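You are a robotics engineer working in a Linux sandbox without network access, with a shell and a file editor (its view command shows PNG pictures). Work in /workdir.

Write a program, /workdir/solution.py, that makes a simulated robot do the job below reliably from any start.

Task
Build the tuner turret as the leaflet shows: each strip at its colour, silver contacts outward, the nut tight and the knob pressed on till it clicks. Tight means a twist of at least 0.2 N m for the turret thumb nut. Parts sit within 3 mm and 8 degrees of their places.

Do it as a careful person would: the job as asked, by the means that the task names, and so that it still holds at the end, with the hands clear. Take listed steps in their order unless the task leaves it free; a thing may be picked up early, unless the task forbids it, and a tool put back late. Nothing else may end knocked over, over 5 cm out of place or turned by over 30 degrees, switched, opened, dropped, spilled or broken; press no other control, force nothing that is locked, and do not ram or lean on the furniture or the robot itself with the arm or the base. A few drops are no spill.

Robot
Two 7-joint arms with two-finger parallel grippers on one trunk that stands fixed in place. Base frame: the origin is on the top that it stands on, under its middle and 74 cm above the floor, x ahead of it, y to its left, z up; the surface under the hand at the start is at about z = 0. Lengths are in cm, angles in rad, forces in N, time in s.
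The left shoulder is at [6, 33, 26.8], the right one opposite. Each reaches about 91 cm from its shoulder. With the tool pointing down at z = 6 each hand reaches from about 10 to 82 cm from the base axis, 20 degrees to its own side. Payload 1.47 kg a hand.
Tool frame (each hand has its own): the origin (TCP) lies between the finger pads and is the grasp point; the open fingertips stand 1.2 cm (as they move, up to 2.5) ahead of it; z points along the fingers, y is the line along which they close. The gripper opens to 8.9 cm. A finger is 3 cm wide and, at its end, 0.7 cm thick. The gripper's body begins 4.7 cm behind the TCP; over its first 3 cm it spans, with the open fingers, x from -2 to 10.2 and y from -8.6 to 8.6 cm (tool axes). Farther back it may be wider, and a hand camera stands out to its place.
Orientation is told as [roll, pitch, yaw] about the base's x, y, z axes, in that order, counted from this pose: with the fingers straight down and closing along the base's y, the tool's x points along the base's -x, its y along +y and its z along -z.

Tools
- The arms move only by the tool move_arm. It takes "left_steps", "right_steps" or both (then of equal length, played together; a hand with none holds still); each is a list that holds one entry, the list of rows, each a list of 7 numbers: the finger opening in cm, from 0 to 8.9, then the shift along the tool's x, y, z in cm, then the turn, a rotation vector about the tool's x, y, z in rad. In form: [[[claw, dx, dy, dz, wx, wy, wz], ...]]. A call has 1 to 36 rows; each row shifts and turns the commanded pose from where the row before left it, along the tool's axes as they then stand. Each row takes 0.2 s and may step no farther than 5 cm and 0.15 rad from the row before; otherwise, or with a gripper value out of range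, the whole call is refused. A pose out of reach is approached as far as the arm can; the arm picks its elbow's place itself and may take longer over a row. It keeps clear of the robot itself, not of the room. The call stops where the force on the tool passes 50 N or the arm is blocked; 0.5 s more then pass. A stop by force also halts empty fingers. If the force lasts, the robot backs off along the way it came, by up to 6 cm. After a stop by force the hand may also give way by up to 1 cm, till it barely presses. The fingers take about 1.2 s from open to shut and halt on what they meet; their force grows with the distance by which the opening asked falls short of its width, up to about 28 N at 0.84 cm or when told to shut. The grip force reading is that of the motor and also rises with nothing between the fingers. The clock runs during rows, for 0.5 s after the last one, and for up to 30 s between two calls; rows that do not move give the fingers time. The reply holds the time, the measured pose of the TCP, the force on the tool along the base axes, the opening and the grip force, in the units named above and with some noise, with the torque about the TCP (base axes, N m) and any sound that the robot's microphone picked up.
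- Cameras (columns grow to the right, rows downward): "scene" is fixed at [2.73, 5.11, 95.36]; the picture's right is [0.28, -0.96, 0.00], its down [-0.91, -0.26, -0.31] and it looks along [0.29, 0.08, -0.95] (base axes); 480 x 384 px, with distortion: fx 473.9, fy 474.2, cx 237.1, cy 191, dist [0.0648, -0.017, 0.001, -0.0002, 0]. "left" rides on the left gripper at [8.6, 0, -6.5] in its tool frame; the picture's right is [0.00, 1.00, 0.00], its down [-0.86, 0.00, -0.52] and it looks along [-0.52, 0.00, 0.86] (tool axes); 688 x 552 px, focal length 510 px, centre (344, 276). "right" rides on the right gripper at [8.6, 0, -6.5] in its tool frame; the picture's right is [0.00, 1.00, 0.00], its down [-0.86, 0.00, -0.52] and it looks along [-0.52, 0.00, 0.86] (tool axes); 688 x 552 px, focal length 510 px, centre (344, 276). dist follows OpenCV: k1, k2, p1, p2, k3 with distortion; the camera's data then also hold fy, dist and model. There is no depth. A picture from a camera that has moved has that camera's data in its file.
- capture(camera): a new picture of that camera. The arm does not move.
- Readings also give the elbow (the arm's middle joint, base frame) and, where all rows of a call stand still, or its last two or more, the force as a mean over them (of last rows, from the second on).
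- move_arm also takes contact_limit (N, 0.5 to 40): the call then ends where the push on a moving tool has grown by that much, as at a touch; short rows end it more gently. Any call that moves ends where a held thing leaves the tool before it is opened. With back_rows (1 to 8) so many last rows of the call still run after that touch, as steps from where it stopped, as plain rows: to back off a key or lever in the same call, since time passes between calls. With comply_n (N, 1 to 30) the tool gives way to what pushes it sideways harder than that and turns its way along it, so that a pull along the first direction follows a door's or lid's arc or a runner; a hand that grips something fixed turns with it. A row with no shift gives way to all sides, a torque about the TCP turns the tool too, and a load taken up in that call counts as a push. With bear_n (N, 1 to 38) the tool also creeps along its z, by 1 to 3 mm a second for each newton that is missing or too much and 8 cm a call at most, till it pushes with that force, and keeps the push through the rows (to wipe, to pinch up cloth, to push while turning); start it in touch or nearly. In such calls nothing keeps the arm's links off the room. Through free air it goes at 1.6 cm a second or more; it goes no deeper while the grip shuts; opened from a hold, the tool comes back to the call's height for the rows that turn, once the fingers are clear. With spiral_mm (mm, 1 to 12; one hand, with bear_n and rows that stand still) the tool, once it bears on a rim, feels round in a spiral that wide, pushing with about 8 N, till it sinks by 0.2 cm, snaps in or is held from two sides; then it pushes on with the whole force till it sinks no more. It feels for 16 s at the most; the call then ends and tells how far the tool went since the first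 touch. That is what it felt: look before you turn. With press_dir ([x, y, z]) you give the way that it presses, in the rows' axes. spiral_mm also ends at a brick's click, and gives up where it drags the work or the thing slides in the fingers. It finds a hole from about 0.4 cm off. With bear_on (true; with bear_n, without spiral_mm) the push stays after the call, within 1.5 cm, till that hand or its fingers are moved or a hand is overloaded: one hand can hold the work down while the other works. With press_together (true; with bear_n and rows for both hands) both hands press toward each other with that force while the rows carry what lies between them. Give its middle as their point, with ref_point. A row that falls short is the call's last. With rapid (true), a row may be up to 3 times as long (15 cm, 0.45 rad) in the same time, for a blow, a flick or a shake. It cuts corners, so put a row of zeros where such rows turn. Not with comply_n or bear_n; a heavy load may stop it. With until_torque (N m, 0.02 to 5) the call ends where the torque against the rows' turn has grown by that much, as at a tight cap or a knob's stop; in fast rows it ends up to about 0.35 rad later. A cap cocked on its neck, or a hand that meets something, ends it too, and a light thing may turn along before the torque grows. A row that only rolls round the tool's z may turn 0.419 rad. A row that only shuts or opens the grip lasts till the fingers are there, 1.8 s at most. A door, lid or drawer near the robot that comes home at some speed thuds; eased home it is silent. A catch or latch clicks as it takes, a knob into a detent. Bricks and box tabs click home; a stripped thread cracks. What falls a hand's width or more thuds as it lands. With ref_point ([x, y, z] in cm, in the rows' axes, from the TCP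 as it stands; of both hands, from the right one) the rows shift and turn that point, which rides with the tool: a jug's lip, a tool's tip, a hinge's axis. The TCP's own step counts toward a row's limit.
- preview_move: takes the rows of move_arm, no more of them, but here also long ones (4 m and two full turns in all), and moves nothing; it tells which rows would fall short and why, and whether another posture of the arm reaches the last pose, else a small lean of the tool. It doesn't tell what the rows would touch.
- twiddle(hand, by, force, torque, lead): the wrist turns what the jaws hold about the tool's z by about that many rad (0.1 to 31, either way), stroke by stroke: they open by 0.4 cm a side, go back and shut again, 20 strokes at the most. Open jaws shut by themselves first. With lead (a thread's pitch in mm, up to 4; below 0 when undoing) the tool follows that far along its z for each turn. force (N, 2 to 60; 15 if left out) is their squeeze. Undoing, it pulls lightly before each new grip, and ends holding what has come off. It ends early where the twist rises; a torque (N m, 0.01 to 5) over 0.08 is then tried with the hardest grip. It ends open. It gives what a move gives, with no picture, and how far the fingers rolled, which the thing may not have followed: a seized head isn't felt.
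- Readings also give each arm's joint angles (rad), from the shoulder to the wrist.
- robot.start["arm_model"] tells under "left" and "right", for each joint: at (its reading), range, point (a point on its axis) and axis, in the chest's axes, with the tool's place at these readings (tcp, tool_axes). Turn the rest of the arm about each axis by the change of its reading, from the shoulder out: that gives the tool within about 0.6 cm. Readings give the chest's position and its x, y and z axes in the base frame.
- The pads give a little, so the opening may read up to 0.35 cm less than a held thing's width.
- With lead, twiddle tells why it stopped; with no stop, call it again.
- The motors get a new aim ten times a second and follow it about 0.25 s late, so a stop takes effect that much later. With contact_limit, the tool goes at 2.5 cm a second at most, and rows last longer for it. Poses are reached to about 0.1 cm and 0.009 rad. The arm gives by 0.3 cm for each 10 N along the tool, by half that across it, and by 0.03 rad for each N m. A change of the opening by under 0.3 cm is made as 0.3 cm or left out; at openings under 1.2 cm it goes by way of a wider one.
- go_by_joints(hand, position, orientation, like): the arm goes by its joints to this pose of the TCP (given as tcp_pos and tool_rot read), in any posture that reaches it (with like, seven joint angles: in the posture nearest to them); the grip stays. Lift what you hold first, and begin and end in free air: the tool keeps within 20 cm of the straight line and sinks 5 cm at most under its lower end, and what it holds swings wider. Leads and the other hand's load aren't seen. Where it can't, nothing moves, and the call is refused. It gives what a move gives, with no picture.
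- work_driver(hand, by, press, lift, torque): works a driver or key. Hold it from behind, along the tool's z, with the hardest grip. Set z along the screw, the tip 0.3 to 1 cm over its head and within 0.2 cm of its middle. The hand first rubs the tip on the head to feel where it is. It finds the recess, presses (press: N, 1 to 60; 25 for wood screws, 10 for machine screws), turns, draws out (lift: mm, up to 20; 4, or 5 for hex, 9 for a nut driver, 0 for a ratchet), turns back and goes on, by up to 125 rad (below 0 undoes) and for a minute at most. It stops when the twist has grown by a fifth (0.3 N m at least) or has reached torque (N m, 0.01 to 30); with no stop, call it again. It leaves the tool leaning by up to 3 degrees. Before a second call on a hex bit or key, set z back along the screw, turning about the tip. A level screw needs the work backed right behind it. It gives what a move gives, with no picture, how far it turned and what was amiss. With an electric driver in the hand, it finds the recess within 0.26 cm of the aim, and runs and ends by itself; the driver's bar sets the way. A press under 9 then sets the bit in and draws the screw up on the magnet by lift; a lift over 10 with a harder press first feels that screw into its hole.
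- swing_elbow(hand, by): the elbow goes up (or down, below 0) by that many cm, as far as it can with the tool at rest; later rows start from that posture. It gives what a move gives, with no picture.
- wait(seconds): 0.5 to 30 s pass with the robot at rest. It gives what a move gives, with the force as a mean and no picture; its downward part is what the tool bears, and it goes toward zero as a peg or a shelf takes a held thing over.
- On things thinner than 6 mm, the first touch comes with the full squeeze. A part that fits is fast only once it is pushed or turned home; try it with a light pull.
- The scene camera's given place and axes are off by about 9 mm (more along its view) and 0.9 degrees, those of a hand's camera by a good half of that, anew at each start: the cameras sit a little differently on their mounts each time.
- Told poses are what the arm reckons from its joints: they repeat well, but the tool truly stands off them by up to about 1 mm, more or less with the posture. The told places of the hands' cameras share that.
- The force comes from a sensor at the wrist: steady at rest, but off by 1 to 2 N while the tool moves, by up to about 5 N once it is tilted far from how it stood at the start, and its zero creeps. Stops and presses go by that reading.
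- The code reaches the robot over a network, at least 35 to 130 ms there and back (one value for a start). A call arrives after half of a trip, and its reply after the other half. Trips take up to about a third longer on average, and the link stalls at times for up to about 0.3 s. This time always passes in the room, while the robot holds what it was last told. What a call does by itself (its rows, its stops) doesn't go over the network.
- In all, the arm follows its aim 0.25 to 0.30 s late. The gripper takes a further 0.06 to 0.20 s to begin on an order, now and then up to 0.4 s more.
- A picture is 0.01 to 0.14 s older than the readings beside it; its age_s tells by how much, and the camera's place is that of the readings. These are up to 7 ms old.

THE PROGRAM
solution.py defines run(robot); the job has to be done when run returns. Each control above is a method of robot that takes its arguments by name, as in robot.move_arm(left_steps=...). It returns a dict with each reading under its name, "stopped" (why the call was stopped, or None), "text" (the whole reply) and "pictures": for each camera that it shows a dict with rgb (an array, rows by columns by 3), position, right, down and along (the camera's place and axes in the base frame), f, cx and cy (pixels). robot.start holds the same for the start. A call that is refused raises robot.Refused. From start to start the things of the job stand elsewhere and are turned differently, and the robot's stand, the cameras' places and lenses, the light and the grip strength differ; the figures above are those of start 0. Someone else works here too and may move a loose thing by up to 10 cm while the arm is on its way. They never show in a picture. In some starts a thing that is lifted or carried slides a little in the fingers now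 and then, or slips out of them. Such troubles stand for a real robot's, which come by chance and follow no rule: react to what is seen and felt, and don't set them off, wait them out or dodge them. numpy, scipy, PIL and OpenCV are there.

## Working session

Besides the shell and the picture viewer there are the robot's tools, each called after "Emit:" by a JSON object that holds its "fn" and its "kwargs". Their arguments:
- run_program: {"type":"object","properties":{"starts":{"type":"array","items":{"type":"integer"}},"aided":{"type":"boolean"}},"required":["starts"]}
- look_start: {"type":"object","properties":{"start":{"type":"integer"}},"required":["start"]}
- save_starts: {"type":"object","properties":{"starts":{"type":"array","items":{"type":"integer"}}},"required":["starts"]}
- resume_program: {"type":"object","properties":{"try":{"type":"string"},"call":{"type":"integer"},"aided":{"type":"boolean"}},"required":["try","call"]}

Start 0 reads:
time_s: 0.0
left_tcp_pos: [33.14, 43.95, 36.98]
left_tool_rot: [0.0, 0.0, -0.002]
left_ft_force: [0.0, 0.0, 0.0]
left_torque: [0.0, 0.0, 0.0]
left_opening: 8.88
left_grasp_force: 0.1
left_joint angles: [-0.785, -0.644, 0.262, 2.176, 0.157, 1.592, 2.569]
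left_elbow: [-2.6, 22.51, 53.31]
right_tcp_pos: [46.23, 2.33, 35.25]
right_tool_rot: [0.0, 0.0, 0.0]
right_ft_force: [0.0, 0.0, 0.0]
right_torque: [0.0, 0.0, 0.0]
right_opening: 8.88
right_grasp_force: 0.2
right_joint angles: [0.6, 0.213, 0.143, 1.424, -0.03, 1.508, -2.4]
right_elbow: [14.91, -26.0, 54.41]
chest position: [-0.01, -0.02, 26.81]
chest axes: [[1.0, -0.0004, 0.0], [0.0004, 1.0, 0.0], [0.0, 0.0, 1.0]]
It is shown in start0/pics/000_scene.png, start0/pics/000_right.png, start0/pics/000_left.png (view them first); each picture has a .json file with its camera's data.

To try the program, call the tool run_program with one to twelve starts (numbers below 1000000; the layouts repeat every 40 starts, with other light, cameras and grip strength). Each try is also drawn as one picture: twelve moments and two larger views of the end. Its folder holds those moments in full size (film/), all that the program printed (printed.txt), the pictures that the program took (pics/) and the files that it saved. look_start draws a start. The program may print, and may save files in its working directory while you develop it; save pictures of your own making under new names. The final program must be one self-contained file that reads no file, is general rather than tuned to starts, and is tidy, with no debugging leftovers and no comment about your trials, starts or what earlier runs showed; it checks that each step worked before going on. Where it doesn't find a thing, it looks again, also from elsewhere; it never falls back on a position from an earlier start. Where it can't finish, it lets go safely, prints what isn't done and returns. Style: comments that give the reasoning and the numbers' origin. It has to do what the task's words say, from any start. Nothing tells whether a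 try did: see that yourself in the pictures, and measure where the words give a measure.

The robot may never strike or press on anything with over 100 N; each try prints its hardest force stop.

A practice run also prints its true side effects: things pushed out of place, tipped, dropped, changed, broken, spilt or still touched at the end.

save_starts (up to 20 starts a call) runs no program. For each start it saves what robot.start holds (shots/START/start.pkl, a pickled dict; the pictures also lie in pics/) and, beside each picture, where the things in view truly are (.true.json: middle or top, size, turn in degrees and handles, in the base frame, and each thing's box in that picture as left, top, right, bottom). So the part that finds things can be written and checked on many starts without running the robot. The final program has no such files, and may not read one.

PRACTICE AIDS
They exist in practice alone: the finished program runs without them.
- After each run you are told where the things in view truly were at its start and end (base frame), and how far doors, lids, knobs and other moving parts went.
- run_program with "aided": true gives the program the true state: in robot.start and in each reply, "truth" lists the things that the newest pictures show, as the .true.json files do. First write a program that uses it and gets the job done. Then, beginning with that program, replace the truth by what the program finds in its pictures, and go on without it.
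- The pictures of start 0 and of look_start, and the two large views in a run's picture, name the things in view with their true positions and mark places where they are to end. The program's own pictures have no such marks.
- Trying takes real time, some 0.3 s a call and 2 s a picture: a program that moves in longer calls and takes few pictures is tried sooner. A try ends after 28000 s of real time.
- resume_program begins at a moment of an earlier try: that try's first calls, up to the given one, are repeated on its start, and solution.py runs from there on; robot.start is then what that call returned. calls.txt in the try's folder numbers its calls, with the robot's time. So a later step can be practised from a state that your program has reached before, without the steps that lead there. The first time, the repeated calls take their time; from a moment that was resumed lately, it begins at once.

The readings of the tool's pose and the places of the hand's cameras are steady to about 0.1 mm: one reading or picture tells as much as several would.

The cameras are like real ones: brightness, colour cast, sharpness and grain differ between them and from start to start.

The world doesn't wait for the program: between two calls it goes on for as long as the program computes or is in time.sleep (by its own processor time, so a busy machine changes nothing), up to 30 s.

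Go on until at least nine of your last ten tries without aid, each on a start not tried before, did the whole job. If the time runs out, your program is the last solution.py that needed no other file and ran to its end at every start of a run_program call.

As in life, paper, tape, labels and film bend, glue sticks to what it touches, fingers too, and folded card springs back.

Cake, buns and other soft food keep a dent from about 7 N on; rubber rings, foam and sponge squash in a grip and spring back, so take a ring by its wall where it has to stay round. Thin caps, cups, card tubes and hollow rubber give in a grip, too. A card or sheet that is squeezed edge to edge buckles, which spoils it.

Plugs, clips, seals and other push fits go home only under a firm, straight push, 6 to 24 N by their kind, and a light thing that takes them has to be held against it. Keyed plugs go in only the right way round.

```bash
cd /workdir; ls -laR . | head -60; cat start0/pics/*.json; nproc; free -g; python3 -c "import sys, numpy, scipy, cv2, PIL; print(sys.version, numpy.__version__, scipy.__version__, cv2.__version__, PIL.__version__)"
```

```text
.:
total 16
drwxr-xr-x  4 agent agent 4096 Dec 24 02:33 .
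drwxr-xr-x 22 root  root  4096 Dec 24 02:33 ..
drwxr-xr-x  2 agent agent 4096 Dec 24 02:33 pics
drwxr-xr-x  3 agent agent 4096 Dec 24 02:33 start0

./pics:
total 8
drwxr-xr-x 2 agent agent 4096 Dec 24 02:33 .
drwxr-xr-x 4 agent agent 4096 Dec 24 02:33 ..

./start0:
total 12
drwxr-xr-x 3 agent agent 4096 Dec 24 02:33 .
drwxr-xr-x 4 agent agent 4096 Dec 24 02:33 ..
drwxr-xr-x 2 agent agent 4096 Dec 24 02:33 pics

./start0/pics:
total 1164
drwxr-xr-x 2 agent agent   4096 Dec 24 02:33 .
drwxr-xr-x 3 agent agent   4096 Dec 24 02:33 ..
-rw-r--r-- 1 agent agent    188 Jan  1  1970 000_left.json
-rw-r--r-- 1 agent agent 420580 Jan  1  1970 000_left.png
-rw-r--r-- 1 agent agent    189 Jan  1  1970 000_right.json
-rw-r--r-- 1 agent agent 479853 Jan  1  1970 000_right.png
-rw-r--r-- 1 agent agent    270 Jan  1  1970 000_scene.json
-rw-r--r-- 1 agent agent 263538 Jan  1  1970 000_scene.png
{"position": [24.58, 44.0, 43.44], "right": [0.0011, 1.0, 0.0008], "down": [0.8562, -0.0013, 0.5167], "along": [0.5167, 0.0, -0.8562], "f": 509.8, "cx": 344.0, "cy": 276.0, "age_s": 0.037}{"position": [37.54, 2.34, 41.76], "right": [-0.0002, 1.0, 0.0001], "down": [0.856, 0.0001, 0.5169], "along": [0.5169, 0.0002, -0.856], "f": 509.8, "cx": 344.0, "cy": 276.0, "age_s": 0.022}{"position": [2.73, 5.11, 95.36], "right": [0.2781, -0.9605, 0.0], "down": [-0.9146, -0.2648, -0.3054], "along": [0.2934, 0.0849, -0.9522], "f": 473.9, "cx": 237.1, "cy": 191.0, "fy": 474.2, "dist": [0.0648, -0.017, 0.001, -0.0002, 0], "model": "radial", "age_s": 0.043}2
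               total        used        free      shared  buff/cache   available
Mem:               3           0           3           0           0           3
Swap:              0           0           0
3.13.15 (main, Aug  5 2026, 12:25:43) [GCC 15.3.0] 2.3.5 1.16.1 4.12.0 12.3.0
```

View /workdir/start0/pics/000_scene.png

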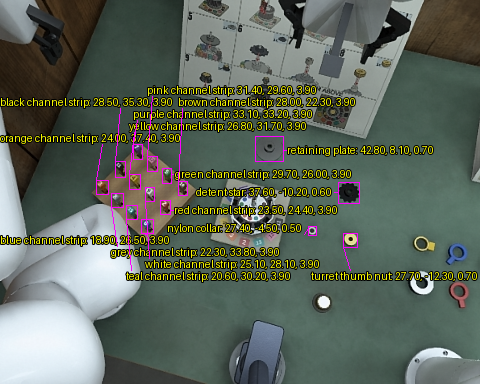

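View /workdir/start0/pics/000_right.png

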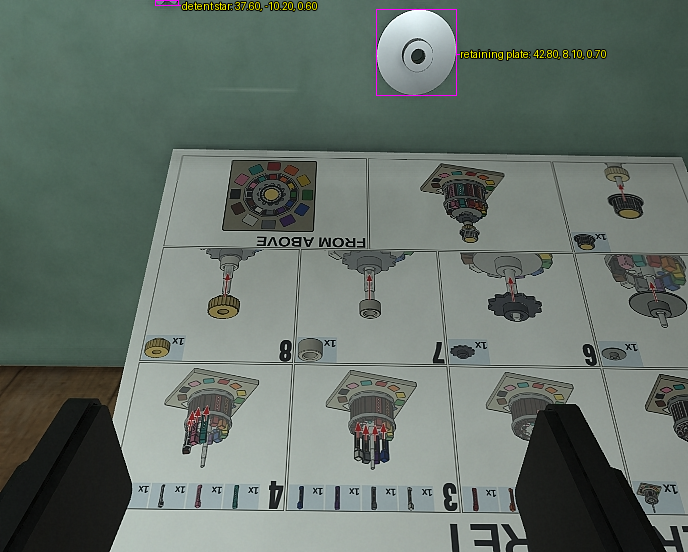

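View /workdir/start0/pics/000_left.png

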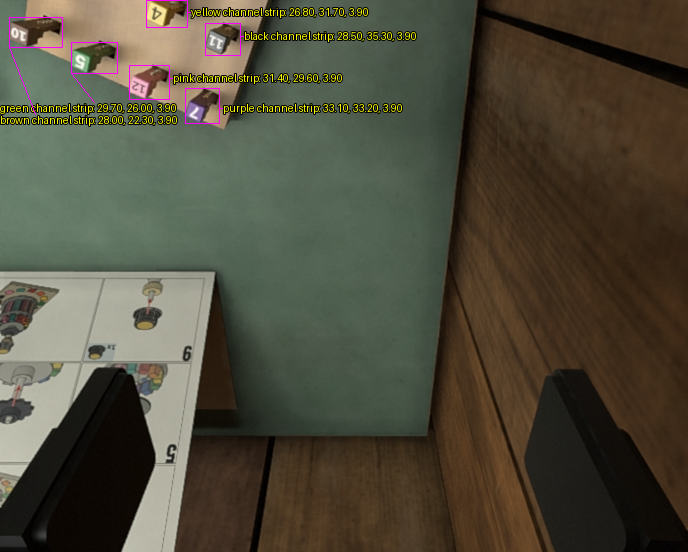

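Emit:
{"fn": "save_starts", "kwargs": {"starts": [0,1,2,3,4,5,6,7,8,9,10,11,12,13,14,15,16,17,18,19]}}

```text
shots/0: start.pkl, pics/000_scene.true.json, pics/000_right.true.json, pics/000_left.true.json
shots/1: start.pkl, pics/000_scene.true.json, pics/000_right.true.json, pics/000_left.true.json
shots/2: start.pkl, pics/000_scene.true.json, pics/000_right.true.json, pics/000_left.true.json
shots/3: start.pkl, pics/000_scene.true.json, pics/000_right.true.json, pics/000_left.true.json
shots/4: start.pkl, pics/000_scene.true.json, pics/000_right.true.json, pics/000_left.true.json
shots/5: start.pkl, pics/000_scene.true.json, pics/000_right.true.json, pics/000_left.true.json
shots/6: start.pkl, pics/000_scene.true.json, pics/000_right.true.json, pics/000_left.true.json
shots/7: start.pkl, pics/000_scene.true.json, pics/000_right.true.json, pics/000_left.true.json
shots/8: start.pkl, pics/000_scene.true.json, pics/000_right.true.json, pics/000_left.true.json
shots/9: start.pkl, pics/000_scene.true.json, pics/000_right.true.json, pics/000_left.true.json
shots/10: start.pkl, pics/000_scene.true.json, pics/000_right.true.json, pics/000_left.true.json
shots/11: start.pkl, pics/000_scene.true.json, pics/000_right.true.json, pics/000_left.true.json
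shots/12: start.pkl, pics/000_scene.true.json, pics/000_right.true.json, pics/000_left.true.json
shots/13: start.pkl, pics/000_scene.true.json, pics/000_right.true.json, pics/000_left.true.json
shots/14: start.pkl, pics/000_scene.true.json, pics/000_right.true.json, pics/000_left.true.json
shots/15: start.pkl, pics/000_scene.true.json, pics/000_right.true.json, pics/000_left.true.json
shots/16: start.pkl, pics/000_scene.true.json, pics/000_right.true.json, pics/000_left.true.json
shots/17: start.pkl, pics/000_scene.true.json, pics/000_right.true.json, pics/000_left.true.json
shots/18: start.pkl, pics/000_scene.true.json, pics/000_right.true.json, pics/000_left.true.json
shots/19: start.pkl, pics/000_scene.true.json, pics/000_right.true.json, pics/000_left.true.json
```

Emit:
{"fn": "look_start", "kwargs": {"start": 1}}

```text
time_s: 0.0
left_tcp_pos: [34.29, 40.96, 37.01]
left_tool_rot: [0.0, 0.0, 0.0]
left_ft_force: [0.0, 0.0, 0.0]
left_torque: [0.0, 0.0, 0.0]
left_opening: 8.89
left_grasp_force: 0.0
left_joint angles: [-0.944, -0.698, 0.424, 2.166, 0.269, 1.625, 2.546]
left_elbow: [-1.2, 19.39, 52.3]
right_tcp_pos: [46.27, -0.28, 34.57]
right_tool_rot: [0.0, 0.0, 0.0]
right_ft_force: [0.0, 0.0, 0.0]
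right_torque: [0.0, 0.0, 0.0]
right_opening: 8.89
right_grasp_force: 0.1
right_joint angles: [0.461, 0.148, 0.248, 1.529, -0.037, 1.468, -2.433]
right_elbow: [13.81, -27.71, 55.0]
chest position: [-0.0, -0.0, 26.81]
chest axes: [[1.0, 0.0, 0.0], [0.0, 1.0, 0.0], [0.0, 0.0, 1.0]]
pictures: runs/002_start1/pics/000_scene.png, runs/002_start1/pics/000_right.png, runs/002_start1/pics/000_left.png
```

```bash
cd /workdir; ls -R shots/0 runs; cat shots/0/pics/000_scene.true.json; echo; python3 -c "
import pickle
d=pickle.load(open('shots/0/start.pkl','rb'))
for k,v in d.items():
    if k!='pictures': print(k,':',v)
for k,v in d['pictures'].items(): print(k,{a:(b if a!='rgb' else b.shape) for a,b in v.items()})
"
```

```text
runs:
002_start1

runs/002_start1:
pics

runs/002_start1/pics:
000_left.json
000_left.png
000_right.json
000_right.png
000_scene.json
000_scene.png

shots/0:
pics
start.pkl

shots/0/pics:
000_left.json
000_left.png
000_left.true.json
000_right.json
000_right.png
000_right.true.json
000_scene.json
000_scene.png
000_scene.true.json
{"time_s": 0.0, "things": [{"name": "red channel strip", "centre": [23.5, 24.4, 3.9], "size": [1.2, 1.2, 6.8], "yaw": -115.0, "tilt": 0, "foot_top_z": [0.5, 7.3], "box": [160, 200, 170, 214]}, {"name": "orange channel strip", "centre": [24.0, 37.4, 3.9], "size": [1.2, 1.2, 6.8], "yaw": -115.0, "tilt": 0, "foot_top_z": [0.5, 7.3], "box": [96, 180, 108, 194]}, {"name": "yellow channel strip", "centre": [26.8, 31.7, 3.9], "size": [1.2, 1.2, 6.8], "yaw": -115.0, "tilt": 0, "foot_top_z": [0.5, 7.3], "box": [129, 174, 140, 189]}, {"name": "green channel strip", "centre": [29.7, 26.0, 3.9], "size": [1.2, 1.2, 6.8], "yaw": -115.0, "tilt": 0, "foot_top_z": [0.5, 7.3], "box": [162, 168, 171, 183]}, {"name": "blue channel strip", "centre":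 [18.9, 26.5, 3.9], "size": [1.2, 1.2, 6.8], "yaw": -115.0, "tilt": 0, "foot_top_z": [0.5, 7.3], "box": [141, 219, 153, 233]}, {"name": "purple channel strip", "centre": [33.1, 33.2, 3.9], "size": [1.2, 1.2, 6.8], "yaw": -115.0, "tilt": 0, "foot_top_z": [0.5, 7.3], "box": [133, 144, 142, 159]}, {"name": "grey channel strip", "centre": [22.3, 33.8, 3.9], "size": [1.2, 1.2, 6.8], "yaw": -115.0, "tilt": 0, "foot_top_z": [0.5, 7.3], "box": [111, 193, 123, 207]}, {"name": "white channel strip", "centre": [25.1, 28.1, 3.9], "size": [1.2, 1.2, 6.8], "yaw": -115.0, "tilt": 0, "foot_top_z": [0.5, 7.3], "box": [145, 187, 154, 201]}, {"name": "brown channel strip", "centre": [28.0, 22.3, 3.9], "size": [1.2, 1.2, 6.8], "yaw": -115.0, "tilt": 0, "foot_top_z": [0.5, 7.3], "box": [178, 181, 187, 195]}, {"name": "black channel strip", "centre": [28.5, 35.3, 3.9], "size": [1.2, 1.2, 6.8], "yaw": -115.0, "tilt": 0, "foot_top_z": [0.5, 7.3], "box": [115, 161, 125, 177]}, {"name": "pink channel strip", "centre": [31.4, 29.6, 3.9], "size": [1.2, 1.2, 6.8], "yaw": -115.0, "tilt": 0, "foot_top_z": [0.5, 7.3], "box": [147, 156, 157, 171]}, {"name": "teal channel strip", "centre": [20.6, 30.2, 3.9], "size": [1.2, 1.2, 6.8], "yaw": -115.0, "tilt": 0, "foot_top_z": [0.5, 7.3], "box": [126, 205, 137, 219]}, {"name": "retaining plate", "centre": [42.8, 8.1, 0.7], "size": [6.0, 6.0, 1.4], "yaw": 145.0, "tilt": 0, "foot_top_z": [0.0, 1.4], "box": [255, 136, 283, 161]}, {"name": "detent star", "centre": [37.6, -10.2, 0.6], "size": [4.3, 4.3, 1.2], "yaw": 19.0, "tilt": 0, "foot_top_z": [0.0, 1.2], "box": [338, 182, 359, 203]}, {"name": "nylon collar", "centre": [27.4, -4.5, 0.5], "size": [1.6, 1.6, 1.0], "yaw": -37.0, "tilt": 0, "foot_top_z": [0.0, 1.0], "box": [308, 226, 316, 235]}, {"name": "turret thumb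 nut", "centre": [27.7, -12.3, 0.7], "size": [2.6, 2.6, 1.4], "yaw": 65.0, "tilt": 0, "foot_top_z": [0.0, 1.4], "box": [343, 233, 357, 247]}]}
stopped : None
text : time_s: 0.0
left_tcp_pos: [33.14, 43.95, 36.98]
left_tool_rot: [0.0, 0.0, -0.002]
left_ft_force: [0.0, 0.0, 0.0]
left_torque: [0.0, 0.0, 0.0]
left_opening: 8.88
left_grasp_force: 0.1
left_joint angles: [-0.785, -0.644, 0.262, 2.176, 0.157, 1.592, 2.569]
left_elbow: [-2.6, 22.51, 53.31]
right_tcp_pos: [46.23, 2.33, 35.25]
right_tool_rot: [0.0, 0.0, 0.0]
right_ft_force: [0.0, 0.0, 0.0]
right_torque: [0.0, 0.0, 0.0]
right_opening: 8.88
right_grasp_force: 0.2
right_joint angles: [0.6, 0.213, 0.143, 1.424, -0.03, 1.508, -2.4]
right_elbow: [14.91, -26.0, 54.41]
chest position: [-0.01, -0.02, 26.81]
chest axes: [[1.0, -0.0004, 0.0], [0.0004, 1.0, 0.0], [0.0, 0.0, 1.0]]
time_s : 0.0
left_tcp_pos : [33.14, 43.95, 36.98]
left_tool_rot : [0.0, 0.0, -0.002]
left_ft_force : [0.0, 0.0, 0.0]
left_torque : [0.0, 0.0, 0.0]
left_opening : 8.88
left_grasp_force : 0.1
left_joint angles : [-0.785, -0.644, 0.262, 2.176, 0.157, 1.592, 2.569]
left_elbow : [-2.6, 22.51, 53.31]
right_tcp_pos : [46.23, 2.33, 35.25]
right_tool_rot : [0.0, 0.0, 0.0]
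right_ft_force : [0.0, 0.0, 0.0]
right_torque : [0.0, 0.0, 0.0]
right_opening : 8.88
right_grasp_force : 0.2
right_joint angles : [0.6, 0.213, 0.143, 1.424, -0.03, 1.508, -2.4]
right_elbow : [14.91, -26.0, 54.41]
chest position : [-0.01, -0.02, 26.81]
chest axes : [[1.0, -0.0004, 0.0], [0.0004, 1.0, 0.0], [0.0, 0.0, 1.0]]
arm_model : {'left': {'at': [-0.78557, -0.64438, 0.26232, 2.17625, 0.15621, 1.59226, 2.56982], 'range': [[-3.05433, 3.05433], [-2.02458, 2.05949], [-3.05433, 3.05433], [-0.05236, 3.15905], [-3.05433, 3.05433], [-1.65806, 3.10669], [-3.05433, 3.05433]], 'point': [[6.0, 33.0, 0.0], [6.0, 33.0, 0.0], [-6.44, 20.55, 23.43], [-2.62, 22.46, 26.47], [26.71, 39.84, 34.88], [26.71, 39.84, 34.88], [33.11, 43.95, 25.19]], 'axis': [[0.0, 0.0, -1.0], [-0.7072, 0.707, 0.0], [0.4247, 0.4248, -0.7995], [-0.5364, 0.8295, 0.1558], [-0.8414, -0.54, -0.022], [-0.5401, 0.8416, 0.0002], [-0.0003, -0.0005, 1.0]], 'slides': [False, False, False, False, False, False, False], 'tcp': [33.12, 43.96, 10.21], 'tool_axes': [[-1.0, 0.0011, -0.0003], [0.0011, 1.0, 0.0005], [0.0003, 0.0005, -1.0]]}, 'right': {'at': [0.60004, 0.21223, 0.14259, 1.42349, -0.03037, 1.50727, -2.40035], 'range': [[-3.05433, 3.05433], [-2.02458, 2.05949], [-3.05433, 3.05433], [-0.05236, 3.15905], [-3.05433, 3.05433], [-1.65806, 3.10669], [-3.05433, 3.05433]], 'point': [[6.0, -33.0, 0.0], [6.0, -33.0, 0.0], [11.09, -29.51, 28.65], [14.87, -26.03, 27.55], [40.59, -2.79, 33.13], [40.59, -2.79, 33.13], [46.21, 2.34, 23.43]], 'axis': [[0.0, 0.0, 1.0], [-0.5647, 0.8253, 0.0], [0.1739, 0.119, 0.9776], [-0.6736, 0.7385, 0.0299], [0.7361, 0.6739, -0.0629], [-0.6753, 0.7376, -0.0003], [0.0007, 0.0002, -1.0]], 'slides': [False, False, False, False, False, False, False], 'tcp': [46.22, 2.35, 8.45], 'tool_axes': [[-1.0, -0.0001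, -0.0007], [-0.0001, 1.0, 0.0002], [0.0007, 0.0002, -1.0]]}}
scene {'position': array([ 2.73,  5.11, 95.36]), 'right': array([ 0.2781, -0.9605,  0.    ]), 'down': array([-0.9146, -0.2648, -0.3054]), 'along': array([ 0.2934,  0.0849, -0.9522]), 'f': 473.9, 'cx': 237.1, 'cy': 191.0, 'fy': 474.2, 'dist': array([ 0.0648, -0.017 ,  0.001 , -0.0002,  0.    ]), 'model': 'radial', 'age_s': 0.043, 'rgb': (384, 480, 3)}
right {'position': array([37.54,  2.34, 41.76]), 'right': array([-2.e-04,  1.e+00,  1.e-04]), 'down': array([8.560e-01, 1.000e-04, 5.169e-01]), 'along': array([ 5.169e-01,  2.000e-04, -8.560e-01]), 'f': 509.8, 'cx': 344.0, 'cy': 276.0, 'age_s': 0.022, 'rgb': (552, 688, 3)}
left {'position': array([24.58, 44.  , 43.44]), 'right': array([1.1e-03, 1.0e+00, 8.0e-04]), 'down': array([ 0.8562, -0.0013,  0.5167]), 'along': array([ 0.5167,  0.    , -0.8562]), 'f': 509.8, 'cx': 344.0, 'cy': 276.0, 'age_s': 0.037, 'rgb': (552, 688, 3)}
```

View /workdir/runs/002_start1/pics/000_scene.png

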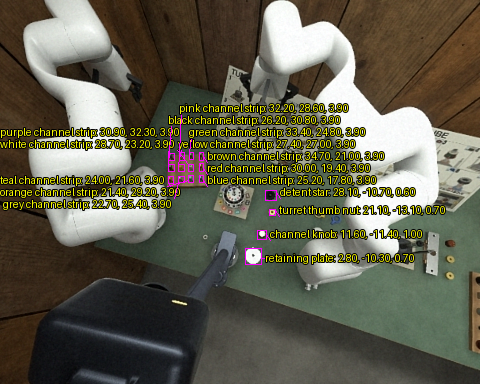

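Emit:
{"fn": "save_starts", "kwargs": {"starts": [20,21,22,23,24,25,26,27,28,29,30,31,32,33,34,35,36,37,38,39]}}

```text
shots/20: start.pkl, pics/000_scene.true.json, pics/000_right.true.json, pics/000_left.true.json
shots/21: start.pkl, pics/000_scene.true.json, pics/000_right.true.json, pics/000_left.true.json
shots/22: start.pkl, pics/000_scene.true.json, pics/000_right.true.json, pics/000_left.true.json
shots/23: start.pkl, pics/000_scene.true.json, pics/000_right.true.json, pics/000_left.true.json
shots/24: start.pkl, pics/000_scene.true.json, pics/000_right.true.json, pics/000_left.true.json
shots/25: start.pkl, pics/000_scene.true.json, pics/000_right.true.json, pics/000_left.true.json
shots/26: start.pkl, pics/000_scene.true.json, pics/000_right.true.json, pics/000_left.true.json
shots/27: start.pkl, pics/000_scene.true.json, pics/000_right.true.json, pics/000_left.true.json
shots/28: start.pkl, pics/000_scene.true.json, pics/000_right.true.json, pics/000_left.true.json
shots/29: start.pkl, pics/000_scene.true.json, pics/000_right.true.json, pics/000_left.true.json
shots/30: start.pkl, pics/000_scene.true.json, pics/000_right.true.json, pics/000_left.true.json
shots/31: start.pkl, pics/000_scene.true.json, pics/000_right.true.json, pics/000_left.true.json
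shots/32: start.pkl, pics/000_scene.true.json, pics/000_right.true.json, pics/000_left.true.json
shots/33: start.pkl, pics/000_scene.true.json, pics/000_right.true.json, pics/000_left.true.json
shots/34: start.pkl, pics/000_scene.true.json, pics/000_right.true.json, pics/000_left.true.json
shots/35: start.pkl, pics/000_scene.true.json, pics/000_right.true.json, pics/000_left.true.json
shots/36: start.pkl, pics/000_scene.true.json, pics/000_right.true.json, pics/000_left.true.json
shots/37: start.pkl, pics/000_scene.true.json, pics/000_right.true.json, pics/000_left.true.json
shots/38: start.pkl, pics/000_scene.true.json, pics/000_right.true.json, pics/000_left.true.json
shots/39: start.pkl, pics/000_scene.true.json, pics/000_right.true.json, pics/000_left.true.json
```

```bash
cd /workdir; mkdir -p dev viz; cat > dev/mont.py <<'E'
import pickle, numpy as np, cv2, json
def load(s): return pickle.load(open(f'/workdir/shots/{s}/start.pkl','rb'))
for b in range(0,40,12):
    ims=[]
    for s in range(b,min(40,b+12)):
        im=load(s)['pictures']['scene']['rgb'][:,:,::-1].copy()
        cv2.putText(im,str(s),(5,20),0,0.7,(0,255,255),2); ims.append(im)
    while len(ims)%4: ims.append(ims[0]*0)
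    cv2.imwrite(f'viz/scenes_{b}.png',np.vstack([np.hstack(ims[i:i+4]) for i in range(0,len(ims),4)]))
for s in range(40):
    d=load(s); p=d['pictures']['scene']
    T={}
    for c in ['scene','left','right']:
        for t in json.load(open(f'/workdir/shots/{s}/pics/000_{c}.true.json'))['things']: T[t['name']]=t
    st=[t['centre'] for n,t in T.items() if 'strip' in n]
    print(s,p['position'],round(p['f']),'L',d['left_tcp_pos'],'R',d['right_tcp_pos'],len(st),np.round(np.mean(st,0),1) if st else None,set(t['yaw'] for n,t in T.items() if 'strip' in n),{n.split()[-1]:t['centre'][:2] for n,t in T.items() if 'strip' not in n})
E
python3 dev/mont.py
```

```text
0 [ 2.73  5.11 95.36] 474 L [33.14, 43.95, 36.98] R [46.23, 2.33, 35.25] 12 [26.  29.9  3.9] {-115.0} {'plate': [42.8, 8.1], 'star': [37.6, -10.2], 'collar': [27.4, -4.5], 'nut': [27.7, -12.3]}
1 [ -5.37  -5.85 102.02] 262 L [34.29, 40.96, 37.01] R [46.27, -0.28, 34.57] 12 [28.1 25.1  3.9] {-71.0} {'plate': [2.8, -10.3], 'star': [28.1, -10.7], 'nut': [21.1, -13.1], 'knob': [11.6, -11.4]}
2 [15.78 59.32 93.45] 508 L [6.59, 62.37, 26.48] R [45.7, 7.66, 26.58] 12 [26.6 45.3  3.9] {-94.0} {'plate': [34.9, 13.1], 'star': [44.0, 38.7], 'collar': [38.4, 29.7], 'knob': [24.8, 7.8]}
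3 [-9.08 -0.49 77.71] 233 L [36.81, 28.1, 33.08] R [46.09, -4.03, 36.14] 12 [31.  23.9  3.9] {-89.0} {'plate': [33.9, -16.8], 'star': [36.6, -5.6], 'collar': [12.4, -23.5], 'nut': [22.4, -14.1]}
4 [ -7.23 -14.11  75.17] 412 L [34.35, 48.5, 37.0] R [46.21, 2.09, 26.48] 10 [32.6 49.7  3.9] {-109.0} {'plate': [38.3, 5.0], 'star': [20.1, 6.2], 'collar': [35.2, 18.0], 'nut': [13.9, 21.4], 'knob': [32.1, 12.9], 'trap': [30.7, -6.5]}
5 [ 6.33 -2.39 96.3 ] 365 L [30.22, 44.84, 34.97] R [38.96, 4.0, 28.26] 12 [24.8 30.2  3.9] {-93.0} {'plate': [23.1, -10.0], 'star': [30.7, -14.4], 'collar': [36.5, 16.5], 'nut': [15.0, -1.8]}
6 [11.65 56.47 96.29] 406 L [6.63, 62.37, 29.96] R [38.78, 5.4, 33.02] 12 [21.6 48.1  3.9] {-123.0} {'plate': [38.0, 2.3], 'star': [41.3, 29.2], 'collar': [29.8, 14.1], 'nut': [23.3, 9.0]}
7 [-5.7  -6.23 94.36] 384 L [32.08, 42.69, 37.01] R [39.04, 3.92, 36.36] 11 [23.3 27.5  3.9] {-87.0} {'plate': [27.7, -17.3], 'star': [35.5, -7.8], 'collar': [25.3, -8.3], 'nut': [9.9, 6.3], 'knob': [12.4, -7.6]}
8 [  8.12 -11.58  93.54] 436 L [34.83, 37.78, 34.33] R [46.16, 2.58, 31.8] 12 [24.4 27.4  3.9] {-86.0} {'plate': [37.6, -14.3], 'star': [40.2, -1.8], 'collar': [33.0, -2.5], 'nut': [26.9, -10.9]}
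9 [13.04  7.69 98.19] 349 L [42.37, 48.05, 28.38] R [38.8, 5.55, 31.58] 12 [33.2 37.7  3.9] {-115.0} {'plate': [25.0, 0.2], 'star': [40.5, -9.0], 'collar': [34.8, -5.2], 'nut': [16.0, 18.7]}
10 [-4.9  -8.83 96.31] 438 L [39.8, 35.07, 29.17] R [39.02, -3.38, 31.19] 12 [25.6 22.3  3.9] {-113.0} {'plate': [23.9, -20.2], 'star': [24.6, -9.7], 'collar': [28.4, -26.8], 'nut': [9.3, -5.2]}
11 [12.29  9.33 97.39] 458 L [32.17, 42.59, 36.99] R [50.8, 2.52, 29.64] 12 [28.8 29.9  3.9] {-89.0} {'plate': [32.8, -12.6], 'star': [39.4, 8.1], 'collar': [39.9, 19.6], 'nut': [12.9, 8.1]}
12 [ 4.46  8.   97.62] 477 L [31.64, 38.3, 37.06] R [46.26, 1.51, 35.29] 12 [27.5 30.9  3.9] {-75.0} {'plate': [31.7, -6.2], 'star': [40.7, 9.9], 'collar': [8.5, 20.4], 'nut': [22.0, -10.7]}
13 [ 8.88 30.39 98.47] 508 L [6.61, 62.34, 33.85] R [31.85, 3.75, 36.61] 12 [22.9 44.9  3.9] {-85.0} {'plate': [42.0, 33.9], 'star': [35.0, 14.9], 'knob': [42.5, 19.9], 'trap': [30.7, -6.5]}
14 [ 2.44 -2.07 97.37] 404 L [31.61, 33.79, 30.09] R [45.53, 8.6, 28.0] 12 [24.3 27.1  3.9] {-97.0} {'plate': [21.8, -5.2], 'star': [35.5, -7.7], 'collar': [42.7, -9.6], 'nut': [10.6, 4.5]}
15 [ 22.49 -70.41  34.36] 465 L [26.03, 38.24, 30.75] R [39.03, 3.16, 31.04] 12 [26.7 28.3  3.9] {-83.0} {'plate': [36.4, -6.7], 'star': [29.2, -17.1], 'collar': [12.8, 19.9], 'nut': [24.7, -2.7]}
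16 [ -8.7    3.72 103.79] 508 L [38.03, 39.98, 29.58] R [46.26, -0.05, 28.52] 12 [29.6 23.5  3.9] {-85.0} {'plate': [10.2, -1.3], 'star': [39.7, -26.1], 'collar': [27.3, -8.2], 'nut': [19.0, -7.5]}
17 [ 1.71  3.47 97.13] 504 L [41.0, 34.27, 28.82] R [46.21, 1.38, 27.35] 12 [24.8 21.9  3.9] {-106.0} {'plate': [36.1, -16.8], 'star': [36.8, 0.0], 'collar': [5.9, 12.1], 'nut': [8.2, -14.5]}
18 [ 0.25  7.4  95.27] 446 L [36.7, 38.84, 32.5] R [39.11, 1.48, 36.82] 12 [30.4 27.7  3.9] {-76.0} {'plate': [32.2, -18.2], 'star': [38.3, 2.8], 'collar': [39.8, -4.4], 'nut': [20.8, -9.0]}
19 [-9.76  1.41 77.28] 186 L [26.16, 38.2, 28.9] R [38.94, 4.28, 29.91] 10 [23.5 25.9  3.7] {-100.0} {'plate': [32.9, -11.0], 'star': [38.1, -3.5], 'knob': [15.2, -5.6], 'leaflet': [56.5, 1.7], 'drum': [27.0, 8.0], 'trap': [30.7, -26.5]}
20 [ 5.000e-02 -1.348e+01  9.739e+01] 358 L [33.23, 39.76, 36.98] R [46.28, 1.59, 35.55] 12 [25.1 23.7  3.9] {-102.0} {'plate': [29.6, -17.4], 'star': [34.8, 2.4], 'collar': [11.0, -3.3], 'nut': [20.6, -8.3]}
21 [ -2.8  -12.16 100.89] 404 L [40.24, 41.02, 36.93] R [39.06, -3.03, 31.07] 12 [24.6 20.2  3.9] {-96.0} {'plate': [37.4, -11.2], 'star': [32.9, -18.8], 'collar': [17.7, -7.5], 'nut': [9.7, -7.6]}
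22 [-7.49 -9.61 93.48] 413 L [31.92, 33.53, 36.95] R [38.91, 4.6, 34.41] 12 [26.4 23.9  3.9] {-79.0} {'plate': [25.1, -11.0], 'star': [34.6, -11.9], 'collar': [37.9, -18.9], 'nut': [9.4, 2.8]}
23 [ 6.02 -3.98 96.47] 505 L [26.5, 37.95, 28.32] R [38.81, 5.72, 29.82] 12 [23.  25.2  3.9] {-88.0} {'plate': [34.6, -7.0], 'star': [44.9, 9.2], 'collar': [18.1, -8.0], 'nut': [4.4, 7.3]}
24 [ 1.97 -5.12 94.44] 445 L [34.16, 41.04, 36.99] R [46.28, 1.13, 31.77] 12 [30.5 28.9  3.9] {-112.0} {'plate': [37.6, 0.0], 'star': [6.9, -8.8], 'collar': [14.7, -15.5], 'nut': [22.4, -5.5]}
25 [ 7.22  3.92 98.07] 507 L [40.79, 45.4, 30.29] R [39.09, 2.06, 36.26] 12 [24.5 35.6  3.9] {-58.0} {'plate': [41.1, 15.4], 'star': [11.7, -5.1], 'collar': [27.3, -15.6], 'nut': [14.2, 12.7]}
26 [10.97 -4.86 96.6 ] 489 L [26.45, 37.97, 27.92] R [46.27, 1.22, 35.55] 12 [25.8 26.6  3.9] {-94.0} {'plate': [35.2, -11.1], 'star': [25.1, -16.8], 'collar': [41.6, 14.0], 'nut': [15.5, 7.3]}
27 [ 2.24  6.73 94.92] 470 L [36.86, 38.65, 32.38] R [45.9, 5.96, 26.85] 11 [22.5 27.7  3.9] {-112.0} {'plate': [26.5, -5.1], 'star': [17.9, -9.7], 'collar': [33.9, -7.9], 'nut': [9.8, 9.7], 'knob': [9.9, -12.1]}
28 [ 13.95 -71.71  34.86] 476 L [31.5, 43.1, 37.0] R [45.44, 8.61, 28.6] 12 [34.4 27.9  3.9] {-88.0} {'plate': [27.8, -7.0], 'star': [38.1, -21.2], 'collar': [17.0, 12.8], 'nut': [11.9, 4.6]}
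29 [ 4.28 -6.35 96.53] 486 L [44.41, 49.36, 29.03] R [38.52, 7.16, 35.38] 12 [26.6 34.2  3.9] {-91.0} {'plate': [37.5, 7.5], 'star': [18.5, -8.1], 'collar': [31.8, 20.8], 'nut': [4.5, 15.3]}
30 [-31.91 -37.03  51.73] 476 L [35.29, 45.54, 36.97] R [46.27, 0.06, 33.93] 12 [31.4 29.9  3.9] {-119.0} {'plate': [41.2, 8.6], 'star': [43.8, -8.3], 'collar': [43.6, 15.7], 'nut': [16.3, -6.6]}
31 [ 2.0000e-02 -8.4500e+00  1.0781e+02] 508 L [33.76, 40.35, 36.97] R [66.53, -32.99, 21.59] 11 [23.  28.5  3.9] {-77.0} {'plate': [40.6, -6.2], 'star': [20.3, -5.1], 'collar': [40.6, 2.6], 'nut': [10.0, 4.2], 'knob': [32.1, -17.5]}
32 [-9.8   1.06 77.19] 183 L [40.18, 44.49, 37.01] R [38.94, 4.21, 31.73] 12 [28.6 28.   3.9] {-66.0} {'plate': [27.6, -7.7], 'star': [9.0, 1.5], 'nut': [19.8, -3.3], 'knob': [9.9, -21.3]}
33 [-11.23   4.76  77.55] 217 L [6.64, 62.36, 31.37] R [38.64, 6.62, 35.17] 12 [20.1 53.7  3.9] {-109.0} {'plate': [34.8, 34.1], 'star': [19.9, 16.8], 'nut': [13.9, 14.6], 'knob': [27.3, 9.6]}
34 [-0.78  1.69 97.04] 465 L [33.49, 41.59, 36.96] R [46.28, 0.03, 34.46] 12 [29.8 30.   3.9] {-94.0} {'plate': [28.8, -11.3], 'star': [31.7, -19.5], 'collar': [39.5, -8.7], 'nut': [13.3, 4.8]}
35 [ 6.15 42.16 98.74] 340 L [6.62, 62.39, 26.76] R [38.93, 4.12, 27.74] 12 [17.7 48.8  3.9] {-87.0} {'plate': [34.2, 44.6], 'star': [40.6, 33.7], 'nut': [18.3, 7.9], 'knob': [31.5, 16.0]}
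36 [ 2.91 -8.5  93.04] 480 L [41.22, 43.06, 28.89] R [46.24, 1.38, 27.66] 12 [26.1 28.8  3.9] {-97.0} {'plate': [39.6, 15.7], 'star': [41.9, -8.8], 'collar': [32.7, -9.7], 'nut': [11.8, -8.6]}
37 [-12.88   5.52  77.24] 206 L [6.62, 62.36, 28.53] R [38.41, 7.52, 31.18] 12 [15.2 51.2  3.9] {-83.0} {'plate': [22.4, 19.4], 'star': [35.2, 25.7], 'nut': [5.8, 19.4], 'knob': [31.9, 16.4]}
38 [ 5.94 23.61 99.84] 464 L [15.29, 60.83, 31.81] R [39.01, 3.54, 28.13] 12 [24.3 44.3  3.9] {-60.0} {'plate': [28.2, 5.8], 'star': [36.5, 28.2], 'collar': [31.7, 15.2], 'leaflet': [54.3, 14.8]}
39 [-56.01 -81.82 120.29] 508 L [39.73, 45.58, 34.11] R [46.2, 1.61, 33.09] 12 [23.2 25.4  3.9] {-92.0} {'plate': [34.8, 5.7], 'knob': [11.8, -16.6], 'leaflet': [51.5, -2.3], 'drum': [22.0, 8.0]}
```

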